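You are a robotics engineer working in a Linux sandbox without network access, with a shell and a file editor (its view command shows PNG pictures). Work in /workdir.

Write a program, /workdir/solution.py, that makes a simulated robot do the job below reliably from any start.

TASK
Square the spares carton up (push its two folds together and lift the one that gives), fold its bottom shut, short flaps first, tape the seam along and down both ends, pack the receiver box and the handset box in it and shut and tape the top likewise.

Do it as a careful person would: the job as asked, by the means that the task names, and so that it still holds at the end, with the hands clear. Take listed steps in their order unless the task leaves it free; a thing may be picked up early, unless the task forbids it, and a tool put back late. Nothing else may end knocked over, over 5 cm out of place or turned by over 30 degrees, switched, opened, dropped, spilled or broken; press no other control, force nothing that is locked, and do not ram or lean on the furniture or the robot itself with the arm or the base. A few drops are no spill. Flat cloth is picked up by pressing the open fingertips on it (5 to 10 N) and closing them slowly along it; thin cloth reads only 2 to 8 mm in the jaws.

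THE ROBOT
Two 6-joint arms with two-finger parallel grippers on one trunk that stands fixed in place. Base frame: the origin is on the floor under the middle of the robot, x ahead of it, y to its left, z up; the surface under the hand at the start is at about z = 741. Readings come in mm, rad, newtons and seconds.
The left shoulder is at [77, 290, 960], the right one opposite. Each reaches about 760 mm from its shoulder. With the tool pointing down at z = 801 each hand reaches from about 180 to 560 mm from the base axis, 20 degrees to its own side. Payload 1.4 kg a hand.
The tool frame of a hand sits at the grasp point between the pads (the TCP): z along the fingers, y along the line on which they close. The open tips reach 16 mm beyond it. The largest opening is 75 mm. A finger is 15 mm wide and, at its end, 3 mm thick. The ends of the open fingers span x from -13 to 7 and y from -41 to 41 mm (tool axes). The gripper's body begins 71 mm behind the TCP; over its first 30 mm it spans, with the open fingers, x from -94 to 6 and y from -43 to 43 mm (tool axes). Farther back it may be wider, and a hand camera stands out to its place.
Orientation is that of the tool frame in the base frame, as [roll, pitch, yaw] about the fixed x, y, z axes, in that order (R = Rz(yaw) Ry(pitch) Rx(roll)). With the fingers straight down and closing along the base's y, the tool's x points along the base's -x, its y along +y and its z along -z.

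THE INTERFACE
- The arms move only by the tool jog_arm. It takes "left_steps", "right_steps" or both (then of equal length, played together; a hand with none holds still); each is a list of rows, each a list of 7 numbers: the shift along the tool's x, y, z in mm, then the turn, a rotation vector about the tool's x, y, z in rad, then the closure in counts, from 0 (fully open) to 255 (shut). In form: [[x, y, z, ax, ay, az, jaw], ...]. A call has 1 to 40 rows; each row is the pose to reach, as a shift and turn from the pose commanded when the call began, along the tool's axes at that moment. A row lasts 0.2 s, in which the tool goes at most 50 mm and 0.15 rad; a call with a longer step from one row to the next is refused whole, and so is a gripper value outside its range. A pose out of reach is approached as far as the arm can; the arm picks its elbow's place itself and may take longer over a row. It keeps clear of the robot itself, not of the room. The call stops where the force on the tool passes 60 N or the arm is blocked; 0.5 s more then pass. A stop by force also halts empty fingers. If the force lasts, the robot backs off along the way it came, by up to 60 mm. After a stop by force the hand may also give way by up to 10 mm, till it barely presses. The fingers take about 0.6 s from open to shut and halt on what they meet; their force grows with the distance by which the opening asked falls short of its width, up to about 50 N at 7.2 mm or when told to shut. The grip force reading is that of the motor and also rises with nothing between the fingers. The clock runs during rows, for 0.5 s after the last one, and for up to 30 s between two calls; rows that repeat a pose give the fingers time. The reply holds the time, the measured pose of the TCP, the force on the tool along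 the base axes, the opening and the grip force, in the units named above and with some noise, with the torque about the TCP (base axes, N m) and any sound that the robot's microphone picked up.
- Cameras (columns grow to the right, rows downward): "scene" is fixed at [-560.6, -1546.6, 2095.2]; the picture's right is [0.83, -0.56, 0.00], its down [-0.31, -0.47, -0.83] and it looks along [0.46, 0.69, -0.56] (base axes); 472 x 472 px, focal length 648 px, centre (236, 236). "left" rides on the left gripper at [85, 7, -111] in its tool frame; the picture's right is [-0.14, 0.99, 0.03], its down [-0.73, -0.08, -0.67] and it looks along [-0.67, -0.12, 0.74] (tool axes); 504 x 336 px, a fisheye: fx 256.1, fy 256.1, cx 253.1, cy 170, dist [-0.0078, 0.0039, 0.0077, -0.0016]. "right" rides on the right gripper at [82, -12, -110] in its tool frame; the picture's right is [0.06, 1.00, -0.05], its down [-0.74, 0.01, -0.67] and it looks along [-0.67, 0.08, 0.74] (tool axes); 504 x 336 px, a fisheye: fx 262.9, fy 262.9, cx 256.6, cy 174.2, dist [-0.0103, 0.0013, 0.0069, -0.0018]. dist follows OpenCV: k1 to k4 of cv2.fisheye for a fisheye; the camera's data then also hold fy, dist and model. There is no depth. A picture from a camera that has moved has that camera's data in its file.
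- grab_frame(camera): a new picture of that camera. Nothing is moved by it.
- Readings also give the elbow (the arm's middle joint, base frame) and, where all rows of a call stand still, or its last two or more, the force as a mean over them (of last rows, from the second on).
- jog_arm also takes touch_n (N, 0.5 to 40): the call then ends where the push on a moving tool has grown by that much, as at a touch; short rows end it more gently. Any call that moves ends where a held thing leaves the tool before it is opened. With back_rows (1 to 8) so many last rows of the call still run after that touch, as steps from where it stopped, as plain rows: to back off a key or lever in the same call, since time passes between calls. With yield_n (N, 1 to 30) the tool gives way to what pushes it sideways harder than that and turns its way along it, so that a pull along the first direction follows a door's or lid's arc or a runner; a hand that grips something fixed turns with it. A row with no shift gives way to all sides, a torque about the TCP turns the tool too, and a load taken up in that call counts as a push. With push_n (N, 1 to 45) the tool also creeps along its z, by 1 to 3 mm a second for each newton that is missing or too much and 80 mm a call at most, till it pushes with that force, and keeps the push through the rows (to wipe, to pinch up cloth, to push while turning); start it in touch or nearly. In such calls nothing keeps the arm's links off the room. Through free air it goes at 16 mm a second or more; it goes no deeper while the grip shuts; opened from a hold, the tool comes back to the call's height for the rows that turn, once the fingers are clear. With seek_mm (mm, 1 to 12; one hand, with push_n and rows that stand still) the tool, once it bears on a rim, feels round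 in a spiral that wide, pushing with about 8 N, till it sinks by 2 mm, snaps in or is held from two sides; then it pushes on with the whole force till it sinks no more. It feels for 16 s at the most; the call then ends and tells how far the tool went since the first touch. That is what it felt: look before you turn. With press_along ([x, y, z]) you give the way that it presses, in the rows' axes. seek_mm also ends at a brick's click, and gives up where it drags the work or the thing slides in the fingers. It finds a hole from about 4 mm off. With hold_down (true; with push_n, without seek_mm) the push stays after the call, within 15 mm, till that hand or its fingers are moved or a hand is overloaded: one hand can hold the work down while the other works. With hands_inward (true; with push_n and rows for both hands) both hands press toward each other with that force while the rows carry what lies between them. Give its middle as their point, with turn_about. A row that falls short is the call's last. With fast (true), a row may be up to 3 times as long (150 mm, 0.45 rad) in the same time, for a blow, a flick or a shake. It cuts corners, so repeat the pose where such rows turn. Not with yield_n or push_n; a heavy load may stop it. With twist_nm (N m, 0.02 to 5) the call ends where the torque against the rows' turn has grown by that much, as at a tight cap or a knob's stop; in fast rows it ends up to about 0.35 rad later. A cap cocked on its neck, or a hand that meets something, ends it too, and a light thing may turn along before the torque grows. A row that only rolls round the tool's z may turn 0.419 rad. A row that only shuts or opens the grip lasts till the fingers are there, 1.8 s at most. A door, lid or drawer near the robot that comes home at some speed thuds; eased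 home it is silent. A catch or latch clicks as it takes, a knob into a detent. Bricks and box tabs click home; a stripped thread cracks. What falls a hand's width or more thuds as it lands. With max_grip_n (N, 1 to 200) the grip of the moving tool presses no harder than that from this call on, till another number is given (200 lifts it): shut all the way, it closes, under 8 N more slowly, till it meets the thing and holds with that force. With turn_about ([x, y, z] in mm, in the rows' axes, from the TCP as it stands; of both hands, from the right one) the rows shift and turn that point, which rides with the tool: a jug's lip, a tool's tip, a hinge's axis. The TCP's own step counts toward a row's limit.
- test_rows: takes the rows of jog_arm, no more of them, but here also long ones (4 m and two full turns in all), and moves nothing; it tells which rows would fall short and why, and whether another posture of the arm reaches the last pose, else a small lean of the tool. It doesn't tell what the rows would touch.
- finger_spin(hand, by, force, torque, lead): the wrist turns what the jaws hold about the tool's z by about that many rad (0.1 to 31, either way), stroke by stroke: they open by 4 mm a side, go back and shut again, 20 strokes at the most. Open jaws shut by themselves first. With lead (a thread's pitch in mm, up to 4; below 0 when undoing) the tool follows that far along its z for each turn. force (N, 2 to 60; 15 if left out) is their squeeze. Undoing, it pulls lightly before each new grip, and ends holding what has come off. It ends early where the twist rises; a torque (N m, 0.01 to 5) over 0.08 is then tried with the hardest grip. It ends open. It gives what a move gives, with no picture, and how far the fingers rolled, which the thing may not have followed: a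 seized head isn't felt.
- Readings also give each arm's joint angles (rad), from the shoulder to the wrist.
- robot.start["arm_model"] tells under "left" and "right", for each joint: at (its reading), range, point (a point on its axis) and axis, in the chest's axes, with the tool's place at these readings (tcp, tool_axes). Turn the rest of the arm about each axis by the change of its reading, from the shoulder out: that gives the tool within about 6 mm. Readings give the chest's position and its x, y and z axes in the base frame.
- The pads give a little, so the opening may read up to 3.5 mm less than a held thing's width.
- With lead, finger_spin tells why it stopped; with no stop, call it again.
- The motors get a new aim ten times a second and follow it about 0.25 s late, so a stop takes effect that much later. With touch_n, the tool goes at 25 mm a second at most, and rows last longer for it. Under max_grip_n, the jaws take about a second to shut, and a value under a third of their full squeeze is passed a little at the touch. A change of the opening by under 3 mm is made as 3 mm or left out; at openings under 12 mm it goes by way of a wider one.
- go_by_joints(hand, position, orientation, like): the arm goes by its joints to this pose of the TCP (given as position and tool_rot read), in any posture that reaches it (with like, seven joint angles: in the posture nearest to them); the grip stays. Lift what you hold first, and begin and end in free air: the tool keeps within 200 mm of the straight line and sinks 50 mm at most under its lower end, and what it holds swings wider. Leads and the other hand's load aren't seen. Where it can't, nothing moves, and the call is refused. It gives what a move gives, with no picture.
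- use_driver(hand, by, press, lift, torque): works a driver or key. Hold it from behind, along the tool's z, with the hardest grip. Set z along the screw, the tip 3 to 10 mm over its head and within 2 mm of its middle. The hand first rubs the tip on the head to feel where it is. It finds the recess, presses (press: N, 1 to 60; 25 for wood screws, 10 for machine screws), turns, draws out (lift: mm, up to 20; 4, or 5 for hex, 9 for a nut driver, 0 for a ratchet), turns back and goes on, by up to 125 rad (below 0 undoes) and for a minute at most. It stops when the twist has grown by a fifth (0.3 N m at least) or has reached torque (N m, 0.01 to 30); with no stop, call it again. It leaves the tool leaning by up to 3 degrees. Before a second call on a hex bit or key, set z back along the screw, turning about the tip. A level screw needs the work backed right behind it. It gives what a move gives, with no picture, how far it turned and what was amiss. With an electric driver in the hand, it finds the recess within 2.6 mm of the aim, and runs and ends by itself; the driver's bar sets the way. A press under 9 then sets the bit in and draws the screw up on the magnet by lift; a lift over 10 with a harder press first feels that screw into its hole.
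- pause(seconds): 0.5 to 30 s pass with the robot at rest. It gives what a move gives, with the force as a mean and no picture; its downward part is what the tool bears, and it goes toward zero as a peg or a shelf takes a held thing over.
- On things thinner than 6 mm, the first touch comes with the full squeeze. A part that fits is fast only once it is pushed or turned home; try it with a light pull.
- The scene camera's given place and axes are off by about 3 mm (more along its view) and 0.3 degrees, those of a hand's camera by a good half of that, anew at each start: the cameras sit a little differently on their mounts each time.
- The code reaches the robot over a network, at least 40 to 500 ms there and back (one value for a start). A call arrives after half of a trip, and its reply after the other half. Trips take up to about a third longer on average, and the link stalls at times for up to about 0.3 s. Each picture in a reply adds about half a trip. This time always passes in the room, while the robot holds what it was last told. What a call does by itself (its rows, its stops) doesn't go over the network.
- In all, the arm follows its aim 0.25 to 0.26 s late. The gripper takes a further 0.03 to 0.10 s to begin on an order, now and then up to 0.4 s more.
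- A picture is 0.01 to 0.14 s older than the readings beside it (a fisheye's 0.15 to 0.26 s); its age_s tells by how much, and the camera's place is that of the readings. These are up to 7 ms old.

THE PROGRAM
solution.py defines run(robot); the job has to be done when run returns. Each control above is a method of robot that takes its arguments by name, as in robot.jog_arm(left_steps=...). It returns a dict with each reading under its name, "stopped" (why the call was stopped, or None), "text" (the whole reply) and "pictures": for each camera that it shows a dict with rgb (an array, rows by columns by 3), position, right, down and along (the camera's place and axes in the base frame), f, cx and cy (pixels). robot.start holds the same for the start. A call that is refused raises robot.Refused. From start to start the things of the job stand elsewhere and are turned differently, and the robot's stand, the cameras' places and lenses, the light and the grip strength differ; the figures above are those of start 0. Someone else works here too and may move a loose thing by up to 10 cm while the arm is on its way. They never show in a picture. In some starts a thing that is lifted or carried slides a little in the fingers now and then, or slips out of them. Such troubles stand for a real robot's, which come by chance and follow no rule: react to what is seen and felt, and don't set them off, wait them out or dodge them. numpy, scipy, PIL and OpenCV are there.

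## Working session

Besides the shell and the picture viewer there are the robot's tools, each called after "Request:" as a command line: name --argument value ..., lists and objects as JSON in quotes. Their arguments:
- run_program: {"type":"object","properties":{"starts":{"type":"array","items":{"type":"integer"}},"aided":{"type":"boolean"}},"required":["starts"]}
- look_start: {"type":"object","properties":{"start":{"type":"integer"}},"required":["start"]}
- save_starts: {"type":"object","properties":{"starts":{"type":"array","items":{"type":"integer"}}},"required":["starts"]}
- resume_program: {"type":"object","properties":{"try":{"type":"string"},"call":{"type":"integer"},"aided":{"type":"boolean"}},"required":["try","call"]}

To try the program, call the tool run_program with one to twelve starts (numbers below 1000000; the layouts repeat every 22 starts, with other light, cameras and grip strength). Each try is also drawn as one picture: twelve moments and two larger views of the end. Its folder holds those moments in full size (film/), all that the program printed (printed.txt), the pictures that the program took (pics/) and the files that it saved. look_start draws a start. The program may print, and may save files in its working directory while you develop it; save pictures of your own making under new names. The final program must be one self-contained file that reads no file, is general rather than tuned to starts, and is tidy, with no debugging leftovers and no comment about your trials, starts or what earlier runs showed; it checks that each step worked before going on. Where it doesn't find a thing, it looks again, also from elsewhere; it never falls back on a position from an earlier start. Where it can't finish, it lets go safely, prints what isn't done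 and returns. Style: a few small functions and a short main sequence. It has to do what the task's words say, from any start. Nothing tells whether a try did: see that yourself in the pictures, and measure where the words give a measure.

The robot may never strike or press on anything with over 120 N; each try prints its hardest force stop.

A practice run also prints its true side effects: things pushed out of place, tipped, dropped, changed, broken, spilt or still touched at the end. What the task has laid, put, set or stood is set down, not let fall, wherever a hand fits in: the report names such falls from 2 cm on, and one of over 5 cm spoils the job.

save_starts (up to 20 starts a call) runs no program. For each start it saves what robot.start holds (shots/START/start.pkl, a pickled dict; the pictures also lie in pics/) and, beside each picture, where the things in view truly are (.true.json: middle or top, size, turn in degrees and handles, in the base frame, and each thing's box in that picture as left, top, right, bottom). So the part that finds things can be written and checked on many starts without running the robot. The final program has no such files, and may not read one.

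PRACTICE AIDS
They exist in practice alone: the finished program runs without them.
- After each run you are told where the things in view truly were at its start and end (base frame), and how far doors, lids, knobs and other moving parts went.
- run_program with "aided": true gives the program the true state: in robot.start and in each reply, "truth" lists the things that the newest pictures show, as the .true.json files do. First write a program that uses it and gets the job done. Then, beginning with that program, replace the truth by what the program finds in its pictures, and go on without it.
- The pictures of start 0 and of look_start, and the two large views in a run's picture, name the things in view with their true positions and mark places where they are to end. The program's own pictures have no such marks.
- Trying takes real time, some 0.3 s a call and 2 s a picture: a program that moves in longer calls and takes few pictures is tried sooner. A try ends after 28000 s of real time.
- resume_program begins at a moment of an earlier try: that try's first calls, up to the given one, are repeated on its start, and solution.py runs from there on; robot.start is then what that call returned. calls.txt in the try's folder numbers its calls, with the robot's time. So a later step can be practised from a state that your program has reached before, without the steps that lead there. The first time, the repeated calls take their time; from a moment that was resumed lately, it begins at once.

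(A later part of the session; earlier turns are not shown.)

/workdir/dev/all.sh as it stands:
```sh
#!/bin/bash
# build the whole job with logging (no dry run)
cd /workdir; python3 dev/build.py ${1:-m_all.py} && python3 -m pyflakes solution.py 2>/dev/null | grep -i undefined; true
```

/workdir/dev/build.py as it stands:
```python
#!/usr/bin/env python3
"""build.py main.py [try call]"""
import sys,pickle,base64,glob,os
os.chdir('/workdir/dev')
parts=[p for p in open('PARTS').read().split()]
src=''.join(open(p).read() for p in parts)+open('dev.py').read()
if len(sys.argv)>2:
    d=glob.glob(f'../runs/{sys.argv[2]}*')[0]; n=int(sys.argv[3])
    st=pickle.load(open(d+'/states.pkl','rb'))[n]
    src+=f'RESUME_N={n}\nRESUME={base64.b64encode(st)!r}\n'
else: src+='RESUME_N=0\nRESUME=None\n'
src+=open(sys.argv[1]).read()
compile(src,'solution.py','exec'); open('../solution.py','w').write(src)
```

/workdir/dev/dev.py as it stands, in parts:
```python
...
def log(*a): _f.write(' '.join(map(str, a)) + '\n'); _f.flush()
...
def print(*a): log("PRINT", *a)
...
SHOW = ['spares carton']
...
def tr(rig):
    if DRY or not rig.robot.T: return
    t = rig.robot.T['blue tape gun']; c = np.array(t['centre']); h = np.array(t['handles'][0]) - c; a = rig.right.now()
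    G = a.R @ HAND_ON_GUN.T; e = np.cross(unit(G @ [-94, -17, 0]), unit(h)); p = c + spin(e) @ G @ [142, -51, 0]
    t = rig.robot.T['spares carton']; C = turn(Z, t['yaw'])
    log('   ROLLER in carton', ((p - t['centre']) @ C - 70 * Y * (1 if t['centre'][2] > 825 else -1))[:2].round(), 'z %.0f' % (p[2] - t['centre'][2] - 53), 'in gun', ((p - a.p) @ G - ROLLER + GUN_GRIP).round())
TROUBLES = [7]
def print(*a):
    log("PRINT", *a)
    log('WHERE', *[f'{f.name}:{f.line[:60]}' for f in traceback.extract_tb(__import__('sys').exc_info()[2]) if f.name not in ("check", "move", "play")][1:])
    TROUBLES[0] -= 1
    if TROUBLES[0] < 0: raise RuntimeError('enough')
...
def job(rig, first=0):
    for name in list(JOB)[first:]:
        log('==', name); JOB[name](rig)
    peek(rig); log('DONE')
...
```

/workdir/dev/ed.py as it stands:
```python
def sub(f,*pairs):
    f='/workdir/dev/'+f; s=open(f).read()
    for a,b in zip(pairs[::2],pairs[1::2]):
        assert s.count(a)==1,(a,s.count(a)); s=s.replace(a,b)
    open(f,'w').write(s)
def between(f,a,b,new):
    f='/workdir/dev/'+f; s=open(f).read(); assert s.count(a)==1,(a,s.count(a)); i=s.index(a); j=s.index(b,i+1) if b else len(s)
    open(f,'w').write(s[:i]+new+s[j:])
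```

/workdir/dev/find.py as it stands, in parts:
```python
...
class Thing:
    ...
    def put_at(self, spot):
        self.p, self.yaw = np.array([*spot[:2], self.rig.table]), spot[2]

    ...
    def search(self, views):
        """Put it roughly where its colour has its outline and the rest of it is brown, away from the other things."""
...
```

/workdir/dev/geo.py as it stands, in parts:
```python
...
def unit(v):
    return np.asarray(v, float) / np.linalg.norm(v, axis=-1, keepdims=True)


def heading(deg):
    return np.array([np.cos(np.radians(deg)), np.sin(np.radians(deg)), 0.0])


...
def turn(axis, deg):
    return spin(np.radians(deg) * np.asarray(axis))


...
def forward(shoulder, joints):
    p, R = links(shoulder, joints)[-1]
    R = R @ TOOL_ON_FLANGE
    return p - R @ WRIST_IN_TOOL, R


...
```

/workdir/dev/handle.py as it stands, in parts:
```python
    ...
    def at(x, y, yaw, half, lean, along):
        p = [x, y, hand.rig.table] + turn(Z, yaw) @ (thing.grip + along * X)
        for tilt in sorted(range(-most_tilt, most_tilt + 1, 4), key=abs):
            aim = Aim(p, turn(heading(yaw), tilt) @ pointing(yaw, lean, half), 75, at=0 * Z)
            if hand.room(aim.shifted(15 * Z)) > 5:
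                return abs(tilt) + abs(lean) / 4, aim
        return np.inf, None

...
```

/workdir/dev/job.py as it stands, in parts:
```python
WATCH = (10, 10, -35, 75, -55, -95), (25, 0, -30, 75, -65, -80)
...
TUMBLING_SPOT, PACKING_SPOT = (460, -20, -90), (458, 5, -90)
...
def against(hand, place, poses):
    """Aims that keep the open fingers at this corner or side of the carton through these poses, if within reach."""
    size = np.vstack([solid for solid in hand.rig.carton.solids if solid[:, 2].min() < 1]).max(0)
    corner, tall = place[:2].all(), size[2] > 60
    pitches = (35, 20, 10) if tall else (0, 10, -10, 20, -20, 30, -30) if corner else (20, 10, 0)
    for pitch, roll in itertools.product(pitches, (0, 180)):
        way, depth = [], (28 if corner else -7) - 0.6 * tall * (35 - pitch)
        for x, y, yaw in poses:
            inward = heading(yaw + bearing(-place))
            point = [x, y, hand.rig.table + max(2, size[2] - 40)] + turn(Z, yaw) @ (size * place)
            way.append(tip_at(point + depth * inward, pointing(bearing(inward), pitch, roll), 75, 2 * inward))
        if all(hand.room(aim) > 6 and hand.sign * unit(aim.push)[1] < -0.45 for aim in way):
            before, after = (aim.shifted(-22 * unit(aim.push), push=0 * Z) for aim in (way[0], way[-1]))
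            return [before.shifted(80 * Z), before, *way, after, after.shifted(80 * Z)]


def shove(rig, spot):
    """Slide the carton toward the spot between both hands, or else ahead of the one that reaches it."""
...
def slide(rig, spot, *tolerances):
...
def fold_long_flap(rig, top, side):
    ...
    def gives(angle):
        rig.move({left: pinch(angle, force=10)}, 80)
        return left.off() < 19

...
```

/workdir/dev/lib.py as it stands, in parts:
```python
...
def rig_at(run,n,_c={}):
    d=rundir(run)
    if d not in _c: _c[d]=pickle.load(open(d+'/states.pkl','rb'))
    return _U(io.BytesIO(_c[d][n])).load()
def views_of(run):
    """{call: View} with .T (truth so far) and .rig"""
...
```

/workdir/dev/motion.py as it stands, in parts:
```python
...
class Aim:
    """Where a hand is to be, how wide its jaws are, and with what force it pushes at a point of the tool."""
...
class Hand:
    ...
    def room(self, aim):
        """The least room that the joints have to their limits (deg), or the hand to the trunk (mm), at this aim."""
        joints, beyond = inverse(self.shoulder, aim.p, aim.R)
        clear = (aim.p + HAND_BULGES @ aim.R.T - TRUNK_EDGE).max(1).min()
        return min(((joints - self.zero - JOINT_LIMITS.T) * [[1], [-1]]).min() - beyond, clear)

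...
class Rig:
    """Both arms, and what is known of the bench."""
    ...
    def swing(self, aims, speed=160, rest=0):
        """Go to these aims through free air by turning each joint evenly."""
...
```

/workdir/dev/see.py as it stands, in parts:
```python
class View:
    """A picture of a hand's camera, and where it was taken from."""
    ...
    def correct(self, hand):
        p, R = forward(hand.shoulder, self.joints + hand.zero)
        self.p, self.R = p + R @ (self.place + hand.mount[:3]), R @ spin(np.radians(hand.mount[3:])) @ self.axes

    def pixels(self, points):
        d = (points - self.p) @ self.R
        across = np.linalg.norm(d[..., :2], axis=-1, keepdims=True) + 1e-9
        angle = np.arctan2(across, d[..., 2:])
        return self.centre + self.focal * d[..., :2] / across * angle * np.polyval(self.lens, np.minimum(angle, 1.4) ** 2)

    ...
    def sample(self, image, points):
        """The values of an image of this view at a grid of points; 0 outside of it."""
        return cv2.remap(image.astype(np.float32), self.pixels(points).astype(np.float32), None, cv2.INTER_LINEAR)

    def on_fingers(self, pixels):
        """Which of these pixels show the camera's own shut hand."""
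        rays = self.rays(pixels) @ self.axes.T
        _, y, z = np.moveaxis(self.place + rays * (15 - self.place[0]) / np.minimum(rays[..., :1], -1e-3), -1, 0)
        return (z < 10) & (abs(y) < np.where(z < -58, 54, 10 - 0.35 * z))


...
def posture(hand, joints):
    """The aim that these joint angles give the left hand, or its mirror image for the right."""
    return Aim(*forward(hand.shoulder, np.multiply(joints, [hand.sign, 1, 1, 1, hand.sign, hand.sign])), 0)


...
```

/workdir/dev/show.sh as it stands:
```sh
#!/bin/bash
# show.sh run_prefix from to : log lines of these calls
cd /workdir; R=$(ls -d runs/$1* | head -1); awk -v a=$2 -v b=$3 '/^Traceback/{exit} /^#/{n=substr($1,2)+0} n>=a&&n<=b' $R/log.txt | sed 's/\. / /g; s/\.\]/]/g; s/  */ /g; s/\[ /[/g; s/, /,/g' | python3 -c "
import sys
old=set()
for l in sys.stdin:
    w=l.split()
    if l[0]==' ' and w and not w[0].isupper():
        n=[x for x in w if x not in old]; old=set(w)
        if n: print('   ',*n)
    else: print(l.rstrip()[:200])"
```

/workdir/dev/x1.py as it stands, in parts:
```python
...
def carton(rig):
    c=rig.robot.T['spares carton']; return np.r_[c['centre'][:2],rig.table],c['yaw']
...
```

```bash
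cd /workdir; dev/show.sh 095_start80 51 68 | cut -c1-200; dev/show.sh 095_start83 51 68 | cut -c1-200; grep -h "^#[0-9]* gives" runs/09[0145]*/log.txt | python3 -c "
import sys,re,numpy as np
E=np.array([[int(x) for x in re.search(r' e \[([^\]]*)\]',l).group(1).split()] for l in sys.stdin]); n=np.linalg.norm(E,axis=1); print(len(n),np.histogram(n,[0,4,8,10,12,14,16,19,22,26,30,60]))"
```

```text
#51 carry 114 R [308 -394 1053] e [-3 3 0] w0
    spa[425,-78,734]y-108t0 rec[475,101,751]y-59t0 han[638,96,748]y-160t0 blu[472,-540,761]y44t0
#52 take 118 L [544 67 870] e [-1 2 2] w75
 SEEN handset box [633.2 100.3] 23.6 err [-4.8 4.3] 3.6 clarity 0.94
#54 take 120 L [590 87 864] e [1 0 3] w75
#55 take 122 L [633 100 762] e [0 0 5] w75
#56 take 126 L [633 100 762] e [-1 -1 2] w53
    han[637,97,748]y-160t0
#57 carry 128 L [633 100 832] e [2 1 4] w52
    han[641,100,820]y-159t5
#58 put 131 L [420 350 832] e [0 3 2] w52
    han[449,360,815]y177t2
#59 put 132 L [420 350 760] e [1 3 5] w52 f [2 0 -4]
    han[452,360,748]y177t0
#60 release 134 L [420 350 762] e [-1 2 2] w75 f [1 0 -2]
#61 release 138 L [325 350 871] e [-2 -2 2] w75 f [1 0 -3]
 SEEN handset box [437.9 353.4] -0.5 err [-14.1 -6.6] 2.5 clarity 0.93
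#63 carry 140 R [308 -394 1053] e [-4 3 0] w0
#64 take 144 L [448 129 907] e [-1 -2 2] w75
 SEEN receiver box [469.4 95.5] 124.7 err [-5.6 -5.5] 3.7 clarity 0.93
#66 take 146 L [469 96 877] e [1 0 2] w75
#67 take 148 L [469 96 762] e [2 0 20] w75 f [1 0 -7]
    rec[530,84,751]y-56t0
PRINT Trouble: the fingers do not get round the receiver box.
WHERE park:carry(rig,rig.left,box,free_spot(rig,box,near)) carry:take(rig,hand,thing,lambda: aims()[0]) take:check(hand.off() < 15,f"the fingers do not get round the {t
#51 carry 108 R [314 -351 1054] e [1 1 1] w0
#52 take 114 L [399 147 920] e [0 0 -1] w74
    spa[468,-112,748]y-122t0 rec[656,91,764]y177t0 han[401,180,761]y81t0 blu[503,-539,775]y76t0
 SEEN handset box [406.2 185.1] 78.4 err [5.2 5.1] -2.6 clarity 0.92
#54 take 116 L [406 185 890] e [0 0 -1] w74
#55 take 118 L [406 185 775] e [0 -1 0] w74
#56 take 122 L [406 185 775] e [-2 0 -3] w49
    han[400,180,761]y81t0
#57 carry 123 L [406 185 845] e [1 -1 2] w49
    han[401,179,836]y81t1
#58 put 126 L [420 350 845] e [-1 0 3] w49
    han[409,344,837]y2t1
#59 put 128 L [420 350 773] e [0 1 2] w49
    han[412,345,765]y2t2
#60 release 129 L [420 350 775] e [-1 1 0] w75
    han[412,345,761]y2t0
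#61 release 133 L [380 350 920] e [0 0 1] w75
 SEEN handset box [421 351.7] 0.0 err [9 6.7] -2.0 clarity 0.91
#63 carry 135 R [314 -351 1054] e [1 1 1] w0
#64 take 139 L [552 100 866] e [0 -1 0] w75
 SEEN receiver box [655.8 90.8] -5.1 err [-0.2 -0.2] -2.1 clarity 0.83
#66 take 141 L [598 96 868] e [-1 0 1] w75
#67 take 143 L [656 91 775] e [7 -3 18] w75 f [1 0 -3]
    rec[716,130,764]y-177t0
PRINT Trouble: the fingers do not get round the receiver box.
WHERE park:carry(rig,rig.left,box,free_spot(rig,box,near)) carry:take(rig,hand,thing,lambda: aims()[0]) take:check(hand.off() < 15,f"the fingers do not get round the {t
1103 (array([594, 435,  42,  11,  11,   6,   3,   1,   0,   0,   0]), array([ 0,  4,  8, 10, 12, 14, 16, 19, 22, 26, 30, 60]))
```

```bash
cd /workdir/dev; cat > t30.py <<'E'
"""which shove plan is chosen for the tall carton"""
from lib import *
import lib
Rig.swing=lambda *a,**k:None
LAST={}
def mv(s,ways,*a,**k): LAST['w']=ways
Rig.move=mv
rig=rig_at('095_start25',239)
goal=np.array(eval(sys.argv[1]) if len(sys.argv)>1 else TUMBLING_SPOT)
for x,y in [(445,-50),(460,-50),(475,-50),(490,-50),(460,-90),(475,-100),(490,-100),(460,-20),(480,-20),(500,-10)]:
    out=[]
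    for yaw in range(-30,-101,-6):
        rig.carton.put_at((x,y,yaw))
        try:
            shove(rig,goal); w=LAST['w']
            out.append(f"{yaw}>{rig.carton.yaw:.0f}:"+'/'.join(f"{np.degrees(np.arccos(-a[0].R[2,2])):.0f}" for a in w.values()))
        except Trouble: out.append(f'{yaw}:none')
    print(x,y,*out)
E
python3 t30.py; for r in /workdir/runs/095_*; do echo $(basename $r) $(awk '/== packing/{p=1} /roll_over/{if(p)exit} p&&/SEEN carton/' $r/log.txt | sed 's/.*carton//; s/err.*//' | tr -s ' ' | head -5); done
```

```text
445 -50 -30>-60:35/35 -36>-66:35/35 -42>-57:35/35 -48>-63:35/35 -54>-54:35 -60>-90:35/10 -66>-90:35/20 -72>-90:35/35 -78>-90:35/35 -84>-90:35/35 -90>-90:35/35 -96>-90:35/35
460 -50 -30>-60:35/35 -36>-66:35/35 -42>-57:35/35 -48>-63:35/35 -54>-54:35 -60>-60:35 -66>-90:35/10 -72>-90:35/20 -78>-90:35/35 -84>-90:35/35 -90>-90:35/35 -96>-90:35/35
475 -50 -30>-30:35 -36>-66:35/35 -42>-57:35/35 -48>-63:35/35 -54>-54:35 -60>-60:35 -66>-66:35 -72>-90:35/20 -78>-90:35/35 -84>-90:35/35 -90>-90:35/35 -96>-90:35/35
490 -50 -30>-30:35 -36>-66:35/35 -42>-57:35/35 -48>-63:35/35 -54>-54:35 -60>-60:35 -66>-66:35 -72>-72:35 -78>-90:35/35 -84>-90:35/35 -90>-90:35/35 -96>-90:35/35
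460 -90 -30>-60:35/20 -36>-66:35/35 -42>-57:35/35 -48>-63:35/35 -54>-54:35 -60>-60:35 -66>-90:35/10 -72>-90:35/20 -78>-90:35/35 -84>-90:35/35 -90>-90:35/35 -96>-90:35/35
475 -100 -30>-60:35/10 -36>-66:35/35 -42>-57:35/35 -48>-63:35/35 -54>-54:35 -60>-60:35 -66>-90:35/10 -72>-90:35/20 -78>-90:35/35 -84>-90:35/35 -90>-90:35/35 -96>-90:35/35
490 -100 -30>-30:35 -36>-66:35/20 -42>-57:35/35 -48>-63:35/35 -54>-54:35 -60>-60:35 -66>-66:35 -72>-90:35/10 -78>-90:35/20 -84>-90:35/35 -90>-90:35/35 -96>-90:35/35
460 -20 -30>-60:35/35 -36>-66:35/35 -42>-57:35/35 -48>-63:35/35 -54>-54:35 -60>-60:35 -66>-90:35/10 -72>-90:35/35 -78>-90:35/35 -84>-90:35/35 -90>-90:35/35 -96>-90:35/35
480 -20 -30>-30:35 -36>-66:35/35 -42>-57:35/35 -48>-63:35/35 -54>-54:35 -60>-60:35 -66>-66:35 -72>-72:35 -78>-90:35/35 -84>-90:35/35 -90>-90:35/35 -96>-90:35/35
500 -10 -30>-30:35 -36>-51:35/35 -42>-57:35/35 -48>-63:35/35 -54>-54:35 -60>-60:35 -66>-66:35 -72>-72:35 -78>-90:35/20 -84>-90:35/35 -90>-90:35/35 -96>-90:35/35
095_start25 [ 474.8 -101.6] -35.5 [448.6 -50.5] -57.0 [458.9 -52.1] -54.2 [465.5 -45.5] -53.3 [468. -45.3] -52.9
095_start47 [ 474. -100.8] -36.4 [445.1 -41.7] -61.9 [456.7 -22. ] -85.8 [455.2 -22.3] -86.0
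095_start71 [466.1 -95. ] -37.9 [459.4 -22.8] -76.3 [464.3 -20.4] -87.9 [463.2 -21.2] -87.4
095_start76 [466.1 -93.3] -36.8 [459.4 -19.6] -64.9 [459.7 -18.3] -87.5 [458.8 -18.4] -87.7
095_start77 [472.7 -95.8] -37.0 [460.9 -20.7] -63.9 [463.9 -19.4] -87.1 [463. -19.5] -87.6
095_start79 [469.8 -96.9] -36.7 [459.5 -21.7] -63.1 [462. -16.8] -89.0 [461. -18.] -89.4
095_start80 [466.4 -86.4] -37.2 [460.5 -20.9] -76.5 [464.1 -18.8] -87.0 [462.5 -18.3] -87.4
095_start82 [467.5 -92.9] -34.4 [460.5 -20.8] -61.8 [460.7 -16.1] -87.3 [458.9 -16.7] -87.2
095_start83 [469.1 -95.7] -38.0 [461.4 -20.7] -64.4 [461.5 -18.6] -87.4 [460.4 -19.3] -87.7
095_start84 [476.9 -99.8] -36.3 [460.3 -19.8] -63.4 [463. -19.2] -88.1 [462. -19.4] -87.8
095_start86 [472.9 -95.5] -36.0 [460.8 -21.5] -77.1 [463.3 -18.7] -89.9 [462.2 -17.6] -90.4
095_start87 [466.3 -94.3] -36.6 [458.8 -19.4] -64.2 [463.8 -18.8] -87.2 [462.2 -19. ] -87.0
```

```bash
cd /workdir/dev; sed -i 's/pitches = (35, 20, 10) if tall/pitches = (35, 20, 10, 0) if tall/; s/return left.off() < 19$/return left.off() < 26/' job.py; python3 t30.py; python3 t30.py "(445,-20,-90)"
```

```text
445 -50 -30>-60:35/35 -36>-66:35/35 -42>-57:35/35 -48>-90:35/0 -54>-90:35/0 -60>-90:35/10 -66>-90:35/20 -72>-90:35/35 -78>-90:35/35 -84>-90:35/35 -90>-90:35/35 -96>-90:35/0
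460 -50 -30>-60:35/35 -36>-66:35/35 -42>-57:35/35 -48>-63:35/35 -54>-90:35/0 -60>-90:35/0 -66>-90:35/10 -72>-90:35/20 -78>-90:35/35 -84>-90:35/35 -90>-90:35/35 -96>-90:35/0
475 -50 -30>-30:35 -36>-66:35/35 -42>-57:35/35 -48>-63:35/35 -54>-54:35 -60>-60:35 -66>-90:35/0 -72>-90:35/20 -78>-90:35/35 -84>-90:35/35 -90>-90:35/35 -96>-90:35/0
490 -50 -30>-30:35 -36>-66:35/35 -42>-57:35/35 -48>-63:35/35 -54>-54:35 -60>-60:35 -66>-66:35 -72>-90:35/0 -78>-90:35/35 -84>-90:35/35 -90>-90:35/35 -96>-90:35/35
460 -90 -30>-60:35/20 -36>-66:35/35 -42>-57:35/35 -48>-63:35/35 -54>-90:35/0 -60>-90:35/0 -66>-90:35/10 -72>-90:35/20 -78>-90:35/35 -84>-90:35/35 -90>-90:35/35 -96>-90:35/35
475 -100 -30>-60:35/10 -36>-66:35/35 -42>-57:35/35 -48>-63:35/35 -54>-90:35/0 -60>-90:35/0 -66>-90:35/10 -72>-90:35/20 -78>-90:35/35 -84>-90:35/35 -90>-90:35/35 -96>-90:35/35
490 -100 -30>-30:35 -36>-66:35/20 -42>-57:35/35 -48>-63:35/35 -54>-54:35 -60>-60:35 -66>-90:35/0 -72>-90:35/10 -78>-90:35/20 -84>-90:35/35 -90>-90:35/35 -96>-90:35/35
460 -20 -30>-60:35/35 -36>-66:35/35 -42>-57:35/35 -48>-63:35/35 -54>-54:35 -60>-90:35/0 -66>-90:35/10 -72>-90:35/35 -78>-90:35/35 -84>-90:35/35 -90>-90:35/0 -96>-90:35/0
480 -20 -30>-30:35 -36>-66:35/35 -42>-57:35/35 -48>-63:35/35 -54>-54:35 -60>-60:35 -66>-66:35 -72>-90:35/0 -78>-90:35/35 -84>-90:35/35 -90>-90:35/35 -96>-90:35/35
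500 -10 -30>-30:35 -36>-51:35/35 -42>-57:35/35 -48>-63:35/35 -54>-54:35 -60>-60:35 -66>-66:35 -72>-72:35 -78>-90:35/20 -84>-90:35/35 -90>-90:35/35 -96>-90:35/35
445 -50 -30>-60:35/35 -36>-66:35/35 -42>-57:35/35 -48>-90:35/0 -54>-90:35/0 -60>-90:35/10 -66>-90:35/20 -72>-90:35/35 -78>-90:35/35 -84>-90:35/35 -90>-90:35/35 -96>-90:35/0
460 -50 -30>-60:35/35 -36>-66:35/35 -42>-57:35/35 -48>-63:35/35 -54>-90:35/0 -60>-90:35/0 -66>-90:35/10 -72>-90:35/20 -78>-90:35/35 -84>-90:35/35 -90>-90:35/35 -96>-90:35/0
475 -50 -30>-30:35 -36>-66:35/35 -42>-57:35/35 -48>-63:35/35 -54>-69:35/35 -60>-60:35 -66>-90:35/0 -72>-90:35/20 -78>-90:35/35 -84>-90:35/35 -90>-90:35/35 -96>-90:35/0
490 -50 -30>-30:35 -36>-66:35/35 -42>-57:35/35 -48>-63:35/35 -54>-69:35/35 -60>-60:35 -66>-66:35 -72>-90:35/0 -78>-90:35/35 -84>-90:35/35 -90>-90:35/35 -96>-90:35/35
460 -90 -30>-60:35/20 -36>-66:35/35 -42>-57:35/35 -48>-63:35/35 -54>-90:35/0 -60>-90:35/0 -66>-90:35/10 -72>-90:35/20 -78>-90:35/35 -84>-90:35/35 -90>-90:35/35 -96>-90:35/35
475 -100 -30>-60:35/10 -36>-66:35/35 -42>-57:35/35 -48>-63:35/35 -54>-90:35/0 -60>-90:35/0 -66>-90:35/10 -72>-90:35/20 -78>-90:35/35 -84>-90:35/35 -90>-90:35/35 -96>-90:35/35
490 -100 -30>-30:35 -36>-66:35/20 -42>-57:35/35 -48>-63:35/35 -54>-69:35/35 -60>-60:35 -66>-90:35/0 -72>-90:35/10 -78>-90:35/20 -84>-90:35/35 -90>-90:35/35 -96>-90:35/35
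460 -20 -30>-60:35/35 -36>-66:35/35 -42>-57:35/35 -48>-63:35/35 -54>-69:35/35 -60>-90:35/0 -66>-90:35/10 -72>-90:35/35 -78>-90:35/35 -84>-90:35/35 -90>-90:35/0 -96>-90:35/0
480 -20 -30>-30:35 -36>-66:35/35 -42>-57:35/35 -48>-63:35/35 -54>-69:35/35 -60>-60:35 -66>-66:35 -72>-90:35/0 -78>-90:35/35 -84>-90:35/35 -90>-90:35/35 -96>-90:35/35
500 -10 -30>-30:35 -36>-51:35/35 -42>-57:35/35 -48>-63:35/35 -54>-69:35/35 -60>-60:35 -66>-66:35 -72>-72:35 -78>-90:35/20 -84>-90:35/35 -90>-90:35/35 -96>-90:35/35
```

```bash
cd /workdir/dev; sed -i 's/pitches = (35, 20, 10, 0) if tall/pitches = (35, 20, 10, 0, -10, -20) if tall/' job.py; sed -i 's/np.degrees(np.arccos(-a\[0\].R\[2,2\]))/np.degrees(np.arcsin(a[3].R[:,2]@unit(a[3].push)))/' t30.py; python3 t30.py; cat go.sh; cat m.py
```

```text
445 -50 -30>-60:35/35 -36>-66:35/35 -42>-90:35/-20 -48>-90:35/0 -54>-90:35/0 -60>-90:35/10 -66>-90:35/20 -72>-90:35/-20 -78>-90:35/-20 -84>-90:35/-20 -90>-90:35/-10 -96>-90:35/0
460 -50 -30>-60:35/35 -36>-66:35/35 -42>-57:35/35 -48>-90:35/-10 -54>-90:35/0 -60>-90:35/0 -66>-90:35/10 -72>-90:35/20 -78>-90:35/-20 -84>-90:35/-20 -90>-90:35/-10 -96>-90:35/0
475 -50 -30>-30:35 -36>-66:35/35 -42>-57:35/35 -48>-90:35/-10 -54>-90:35/-10 -60>-90:35/-10 -66>-90:35/0 -72>-90:35/20 -78>-90:35/35 -84>-90:35/-20 -90>-90:35/-10 -96>-90:35/0
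490 -50 -30>-30:35 -36>-66:35/35 -42>-57:35/35 -48>-90:35/-20 -54>-90:35/-20 -60>-90:35/-20 -66>-90:35/-10 -72>-90:35/0 -78>-90:35/35 -84>-90:35/35 -90>-90:35/-20 -96>-90:35/-10
460 -90 -30>-60:35/20 -36>-66:35/35 -42>-90:35/-20 -48>-90:35/-20 -54>-90:35/0 -60>-90:35/0 -66>-90:35/10 -72>-90:35/-20 -78>-90:35/-20 -84>-90:35/-20 -90>-90:35/-20 -96>-90:35/-10
475 -100 -30>-60:35/10 -36>-66:35/35 -42>-57:35/35 -48>-90:35/-20 -54>-90:35/0 -60>-90:35/0 -66>-90:35/10 -72>-90:35/20 -78>-90:35/-20 -84>-90:35/-20 -90>-90:35/-20 -96>-90:35/-10
490 -100 -30>-60:35/-10 -36>-66:35/20 -42>-57:35/35 -48>-63:35/35 -54>-90:35/-10 -60>-90:35/-10 -66>-90:35/0 -72>-90:35/10 -78>-90:35/20 -84>-90:35/35 -90>-90:35/-20 -96>-90:35/-20
460 -20 -30>-60:35/35 -36>-66:35/35 -42>-90:35/-10 -48>-90:35/-10 -54>-90:35/-10 -60>-90:35/0 -66>-90:35/10 -72>-90:35/35 -78>-90:35/35 -84>-90:35/-20 -90>-90:35/0 -96>-90:35/0
480 -20 -30>-30:35 -36>-66:35/35 -42>-90:35/-20 -48>-90:35/-20 -54>-90:35/-20 -60>-90:35/-20 -66>-90:35/-20 -72>-90:35/0 -78>-90:35/35 -84>-90:35/35 -90>-90:35/-10 -96>-90:35/-10
500 -10 -30>-30:35 -36>-51:35/35 -42>-57:35/35 -48>-63:35/35 -54>-54:35 -60>-60:35 -66>-66:35 -72>-72:35 -78>-90:35/20 -84>-90:35/35 -90>-90:35/-20 -96>-90:35/-20
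#!/bin/bash
# go.sh run call [dry tweaks]: build dev/m.py for a resume; spoil solution.py if the dry run fails
cd /workdir; python3 dev/build.py m.py $1 $2 || echo "fail (" > solution.py
O=$(python3 dev/dry.py "$@" 2>&1); if [ -n "$O" ]; then grep -E "line .* in|Trouble|Error" /tmp/dry/log.txt | tail -n 7; echo "$O" | tail -n 1; cp solution.py /tmp/dry/solution.py; echo "fail (" > solution.py; fi
cat /tmp/dry/warn.txt
def main(rig):
    TROUBLES[0]=0
    fold_three_flaps(rig,104); fold_last_flap(rig,104); log('DONE')
```

```bash
cd /workdir/dev; python3 - <<'E'
from ed import *
sub('job.py','''    pitches = (35, 20, 10, 0, -10, -20) if tall else (0, 10, -10, 20, -20, 30, -30) if corner else (20, 10, 0)
''','''    if tall:
        pitches = (35, 20, 10) if corner else (35, 20, 10, 0, -10, -20)
    else:
        pitches = (0, 10, -10, 20, -20, 30, -30) if corner else (20, 10, 0)
''')
E
python3 t30.py; cat > m.py <<'E'
def main(rig):
    TROUBLES[0]=0
    slide(rig, TUMBLING_SPOT); log('DONE')
E
cd ..; dev/go.sh 095_start25 261
```

```text
445 -50 -30>-60:35/35 -36>-66:35/35 -42>-90:35/-20 -48>-90:35/0 -54>-90:35/0 -60>-90:35/10 -66>-90:35/20 -72>-90:35/35 -78>-90:35/35 -84>-90:35/35 -90>-90:35/35 -96>-90:35/35
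460 -50 -30>-60:35/35 -36>-66:35/35 -42>-57:35/35 -48>-90:35/-10 -54>-90:35/0 -60>-90:35/0 -66>-90:35/10 -72>-90:35/20 -78>-90:35/35 -84>-90:35/35 -90>-90:35/35 -96>-90:35/35
475 -50 -30>-30:35 -36>-66:35/35 -42>-57:35/35 -48>-90:35/-10 -54>-90:35/-10 -60>-90:35/-10 -66>-90:35/0 -72>-90:35/20 -78>-90:35/35 -84>-90:35/35 -90>-90:35/35 -96>-90:35/35
490 -50 -30>-30:35 -36>-66:35/35 -42>-57:35/35 -48>-90:35/-20 -54>-90:35/-20 -60>-90:35/-20 -66>-90:35/-10 -72>-90:35/0 -78>-90:35/35 -84>-90:35/35 -90>-90:35/35 -96>-90:35/35
460 -90 -30>-60:35/20 -36>-66:35/35 -42>-90:35/-20 -48>-90:35/-20 -54>-90:35/0 -60>-90:35/0 -66>-90:35/10 -72>-90:35/20 -78>-90:35/35 -84>-90:35/35 -90>-90:35/35 -96>-90:35/35
475 -100 -30>-60:35/10 -36>-66:35/35 -42>-57:35/35 -48>-90:35/-20 -54>-90:35/0 -60>-90:35/0 -66>-90:35/10 -72>-90:35/20 -78>-90:35/35 -84>-90:35/35 -90>-90:35/35 -96>-90:35/35
490 -100 -30>-30:35 -36>-66:35/20 -42>-57:35/35 -48>-63:35/35 -54>-90:35/-10 -60>-90:35/-10 -66>-90:35/0 -72>-90:35/10 -78>-90:35/20 -84>-90:35/35 -90>-90:35/35 -96>-90:35/35
460 -20 -30>-60:35/35 -36>-66:35/35 -42>-90:35/-10 -48>-90:35/-10 -54>-90:35/-10 -60>-90:35/0 -66>-90:35/10 -72>-90:35/35 -78>-90:35/35 -84>-90:35/35 -90>-90:35/35 -96>-90:35/35
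480 -20 -30>-30:35 -36>-66:35/35 -42>-90:35/-20 -48>-90:35/-20 -54>-90:35/-20 -60>-90:35/-20 -66>-90:35/-20 -72>-90:35/0 -78>-90:35/35 -84>-90:35/35 -90>-90:35/35 -96>-90:35/35
500 -10 -30>-30:35 -36>-51:35/35 -42>-57:35/35 -48>-63:35/35 -54>-54:35 -60>-60:35 -66>-66:35 -72>-72:35 -78>-90:35/20 -84>-90:35/35 -90>-90:35/35 -96>-90:35/35
EASED 8 right shove:rig.swing({hand: ways[hand][0] for hand in hands})
EASED 8 right shove:rig.move(ways, 70)
```

Request:
resume_program --try "095_start25" --call 261 --aided true

```text
start 25: the program ran to its end; ended at 782 s after 8 calls; force stops 0; side effects: none; picture: runs/096_start25/film.png
truly, at the start (base frame, mm): spares carton middle [496.0, -247.0, 746.0], turned -101.0 degrees; receiver box middle [484.0, -4.0, 762.0], turned -72.0 degrees; spares carton inside top [452.0, -239.0, 818.0], turned -101.0 degrees; handset box middle [613.0, 4.0, 759.0], turned 144.0 degrees; spares carton front bottom flap middle [411.0, -231.0, 746.0], turned to 0.0 degrees (shut 90.0, open 0.0); spares carton left bottom flap middle [421.0, -202.0, 752.0], turned to 0.0 degrees (shut 90.0, open 0.0); spares carton back bottom flap middle [385.0, -368.0, 755.0], turned to 0.0 degrees (shut 90.0, open 0.0); spares carton right bottom flap middle [383.0, -399.0, 748.0], turned to -0.0 degrees (shut 90.0, open 0.0); spares carton left wall middle [502.0, -217.0, 752.0], turned to 2.0 degrees (shut 90.0, open 0.0); spares carton back wall middle [470.0, -384.0, 755.0], turned to 178.0 degrees (shut 90.0, open 0.0); spares carton left top flap middle [583.0, -233.0, 752.0], turned to 0.0 degrees (shut 90.0, open 0.0); spares carton front top flap middle [581.0, -263.0, 746.0], turned to 0.0 degrees (shut 90.0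, open 0.0); spares carton back top flap middle [555.0, -401.0, 755.0], turned to 0.0 degrees (shut 90.0, open 0.0)
truly, at the end (base frame, mm): spares carton middle [386.0, -31.0, 866.0], turned -88.0 degrees; receiver box middle [675.0, 315.0, 762.0], turned 2.0 degrees; spares carton inside top [458.0, -29.0, 910.0], turned -88.0 degrees; handset box middle [502.0, 324.0, 759.0], turned -177.0 degrees; spares carton right bottom flap middle [459.0, -94.0, 911.0], turned to 92.6 degrees (shut 90.0, open 0.0); spares carton front bottom flap middle [422.0, -30.0, 916.0], turned to 90.4 degrees (shut 90.0, open 0.0); spares carton back bottom flap middle [494.0, -25.0, 916.0], turned to 90.6 degrees (shut 90.0, open 0.0); spares carton left bottom flap middle [457.0, 39.0, 908.0], turned to 96.5 degrees (shut 90.0, open 0.0); spares carton right wall middle [461.0, -129.0, 866.0], turned to 91.2 degrees (shut 90.0, open 0.0); spares carton left wall middle [455.0, 74.0, 866.0], turned to 91.2 degrees (shut 90.0, open 0.0)
truly, parts that move: spares carton front bottom flap turns from 90 (shut) to 0 (open) degrees: 0 at the start, -0.8 to 90.5 on the way, 90.4 at the end; spares carton left bottom flap turns from 90 (shut) to 0 (open) degrees: 0 at the start, 0 to 159.9 on the way, 96.5 at the end; spares carton back bottom flap turns from 90 (shut) to 0 (open) degrees: 0 at the start, 0 to 90.6 on the way, 90.6 at the end; spares carton right bottom flap turns from 90 (shut) to 0 (open) degrees: -0 at the start, -0 to 147 on the way, 92.6 at the end; spares carton left wall turns from 90 (shut) to 0 (open) degrees: 2 at the start, 2 to 135 on the way, 91.2 at the end; spares carton back wall turns from 90 (shut) to 0 (open) degrees: 178 at the start, 45 to 178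 on the way, 88.8 at the end; spares carton left top flap turns from 90 (shut) to 0 (open) degrees: 0 at the start, 0 to 5.2 on the way, 1.3 at the end; spares carton front top flap turns from 90 (shut) to 0 (open) degrees: 0 at the start, -0.1 to 5.1 on the way, 2.8 at the end
```

```bash
cd /workdir; dev/all.sh
```

```text
(no output)
```

View /workdir/runs/095_start84/film.png

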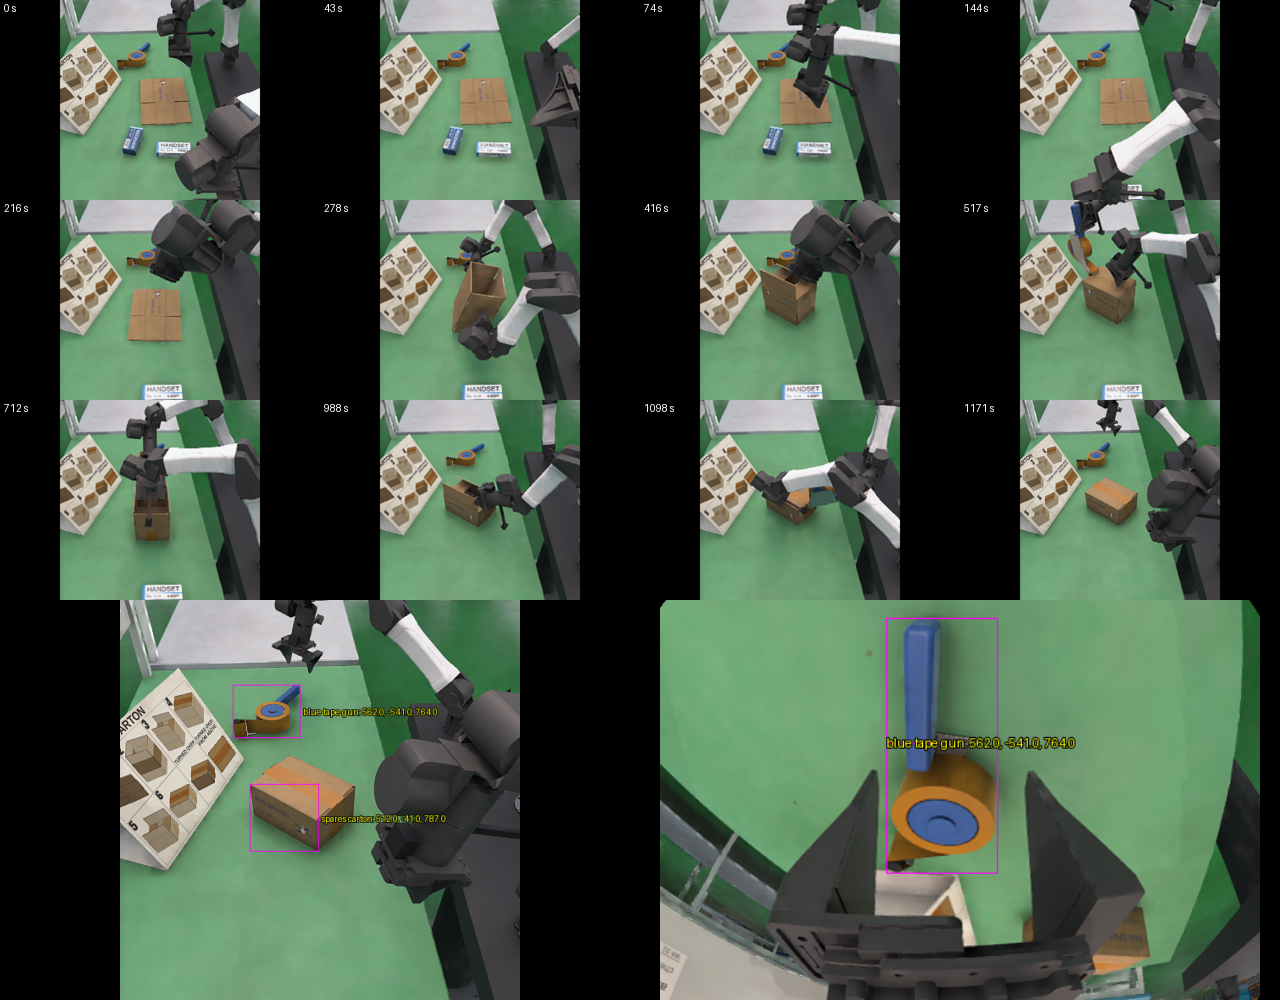

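```bash
cd /workdir/dev; cat > t31.py <<'E'
"""postures from which the end walls are seen"""
from lib import *
V=views_of('095_start84'); vs=list(V.values()); rig=rig_at('095_start84',440); c=rig.carton
rng=np.random.default_rng(0)
for h in rig.hands:
    v=[v for v in vs if v.side==h.side][-1]; best=[]
    wall=c.at(-103*h.sign,0,52); n=-h.sign*heading(c.yaw)
    def cost(j):
        p,R=forward(h.shoulder,j); v.joints=j-h.zero; v.correct(h)
        P=np.array([wall+dz*Z+dy*heading(c.yaw+90) for dz in(-50,50) for dy in (-45,45)]+[wall]); px=v.pixels(P)
        pts=np.array([p+16*R[:,2],v.p,p+R@[-94,0,-90],p+R@[-110,0,-150]]); loc=(pts-c.p)@turn(Z,c.yaw)
        clear=min((abs(loc)-[103,73,104]).max(1).min()-60,loc[:,2].min()-90)
        return -unit(v.p-wall)@n+abs(np.linalg.norm(v.p-wall)-220)/500+v.on_fingers(px).sum()+np.maximum(0,abs(px-[252,168])-[225,145]).sum()/100+max(0,-clear)/20+max(0,12-h.room(Aim(p,R,0)))/10+max(0,pts[:,0].max()-690)/30
    r=differential_evolution(cost,[(-40,40),(-40,70),(-50,70),(-70,70),(-70,70),(-100,100)],maxiter=60,seed=0,polish=False); cost(r.x)
    print(h.side,r.x.round(),r.fun,v.p,forward(h.shoulder,r.x)[0])
E
python3 t31.py
```

```text
left [-29.  29.  58. -61. -40. -37.] -0.9812709763282048 [224.2 112.7 826.8] [323.1  16.1 843.8]
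right [ -3.  67. -42.  43.  65. -97.] -0.9470151662976899 [ 677.7 -328.1  832.5] [ 656.2 -192.6  849.4]
```

```bash
cd /workdir/dev; cat > m_inspect.py <<'E'
def inspect(rig):
    c=rig.carton; I=[]
    for h,j in zip(rig.hands,([-29,29,58,-61,-40,-37],[-3,67,-42,43,65,-97])):
        a=Aim(*forward(h.shoulder,j),0); hi=Aim(*forward(h.shoulder,np.subtract(j,[0,25,0,0,0,0])),0)
        rig.swing({h:posture(h,WATCH[0])}); rig.swing({h:hi}); rig.swing({h:a},rest=5); v=View(h)
        P=np.array([[c.at(-103*h.sign,y/2,z/2) for y in range(-120,120)] for z in range(230,-20,-1)])
        I.append(v.sample(v.rgb,P))
    cv2.imwrite('walls.png',np.hstack(I)[...,::-1])
def main(rig): job(rig); inspect(rig)
SHOW+=['receiver box','handset box','blue tape gun']
E
cd ..; dev/all.sh m_inspect.py
```

```text
(no output)
```

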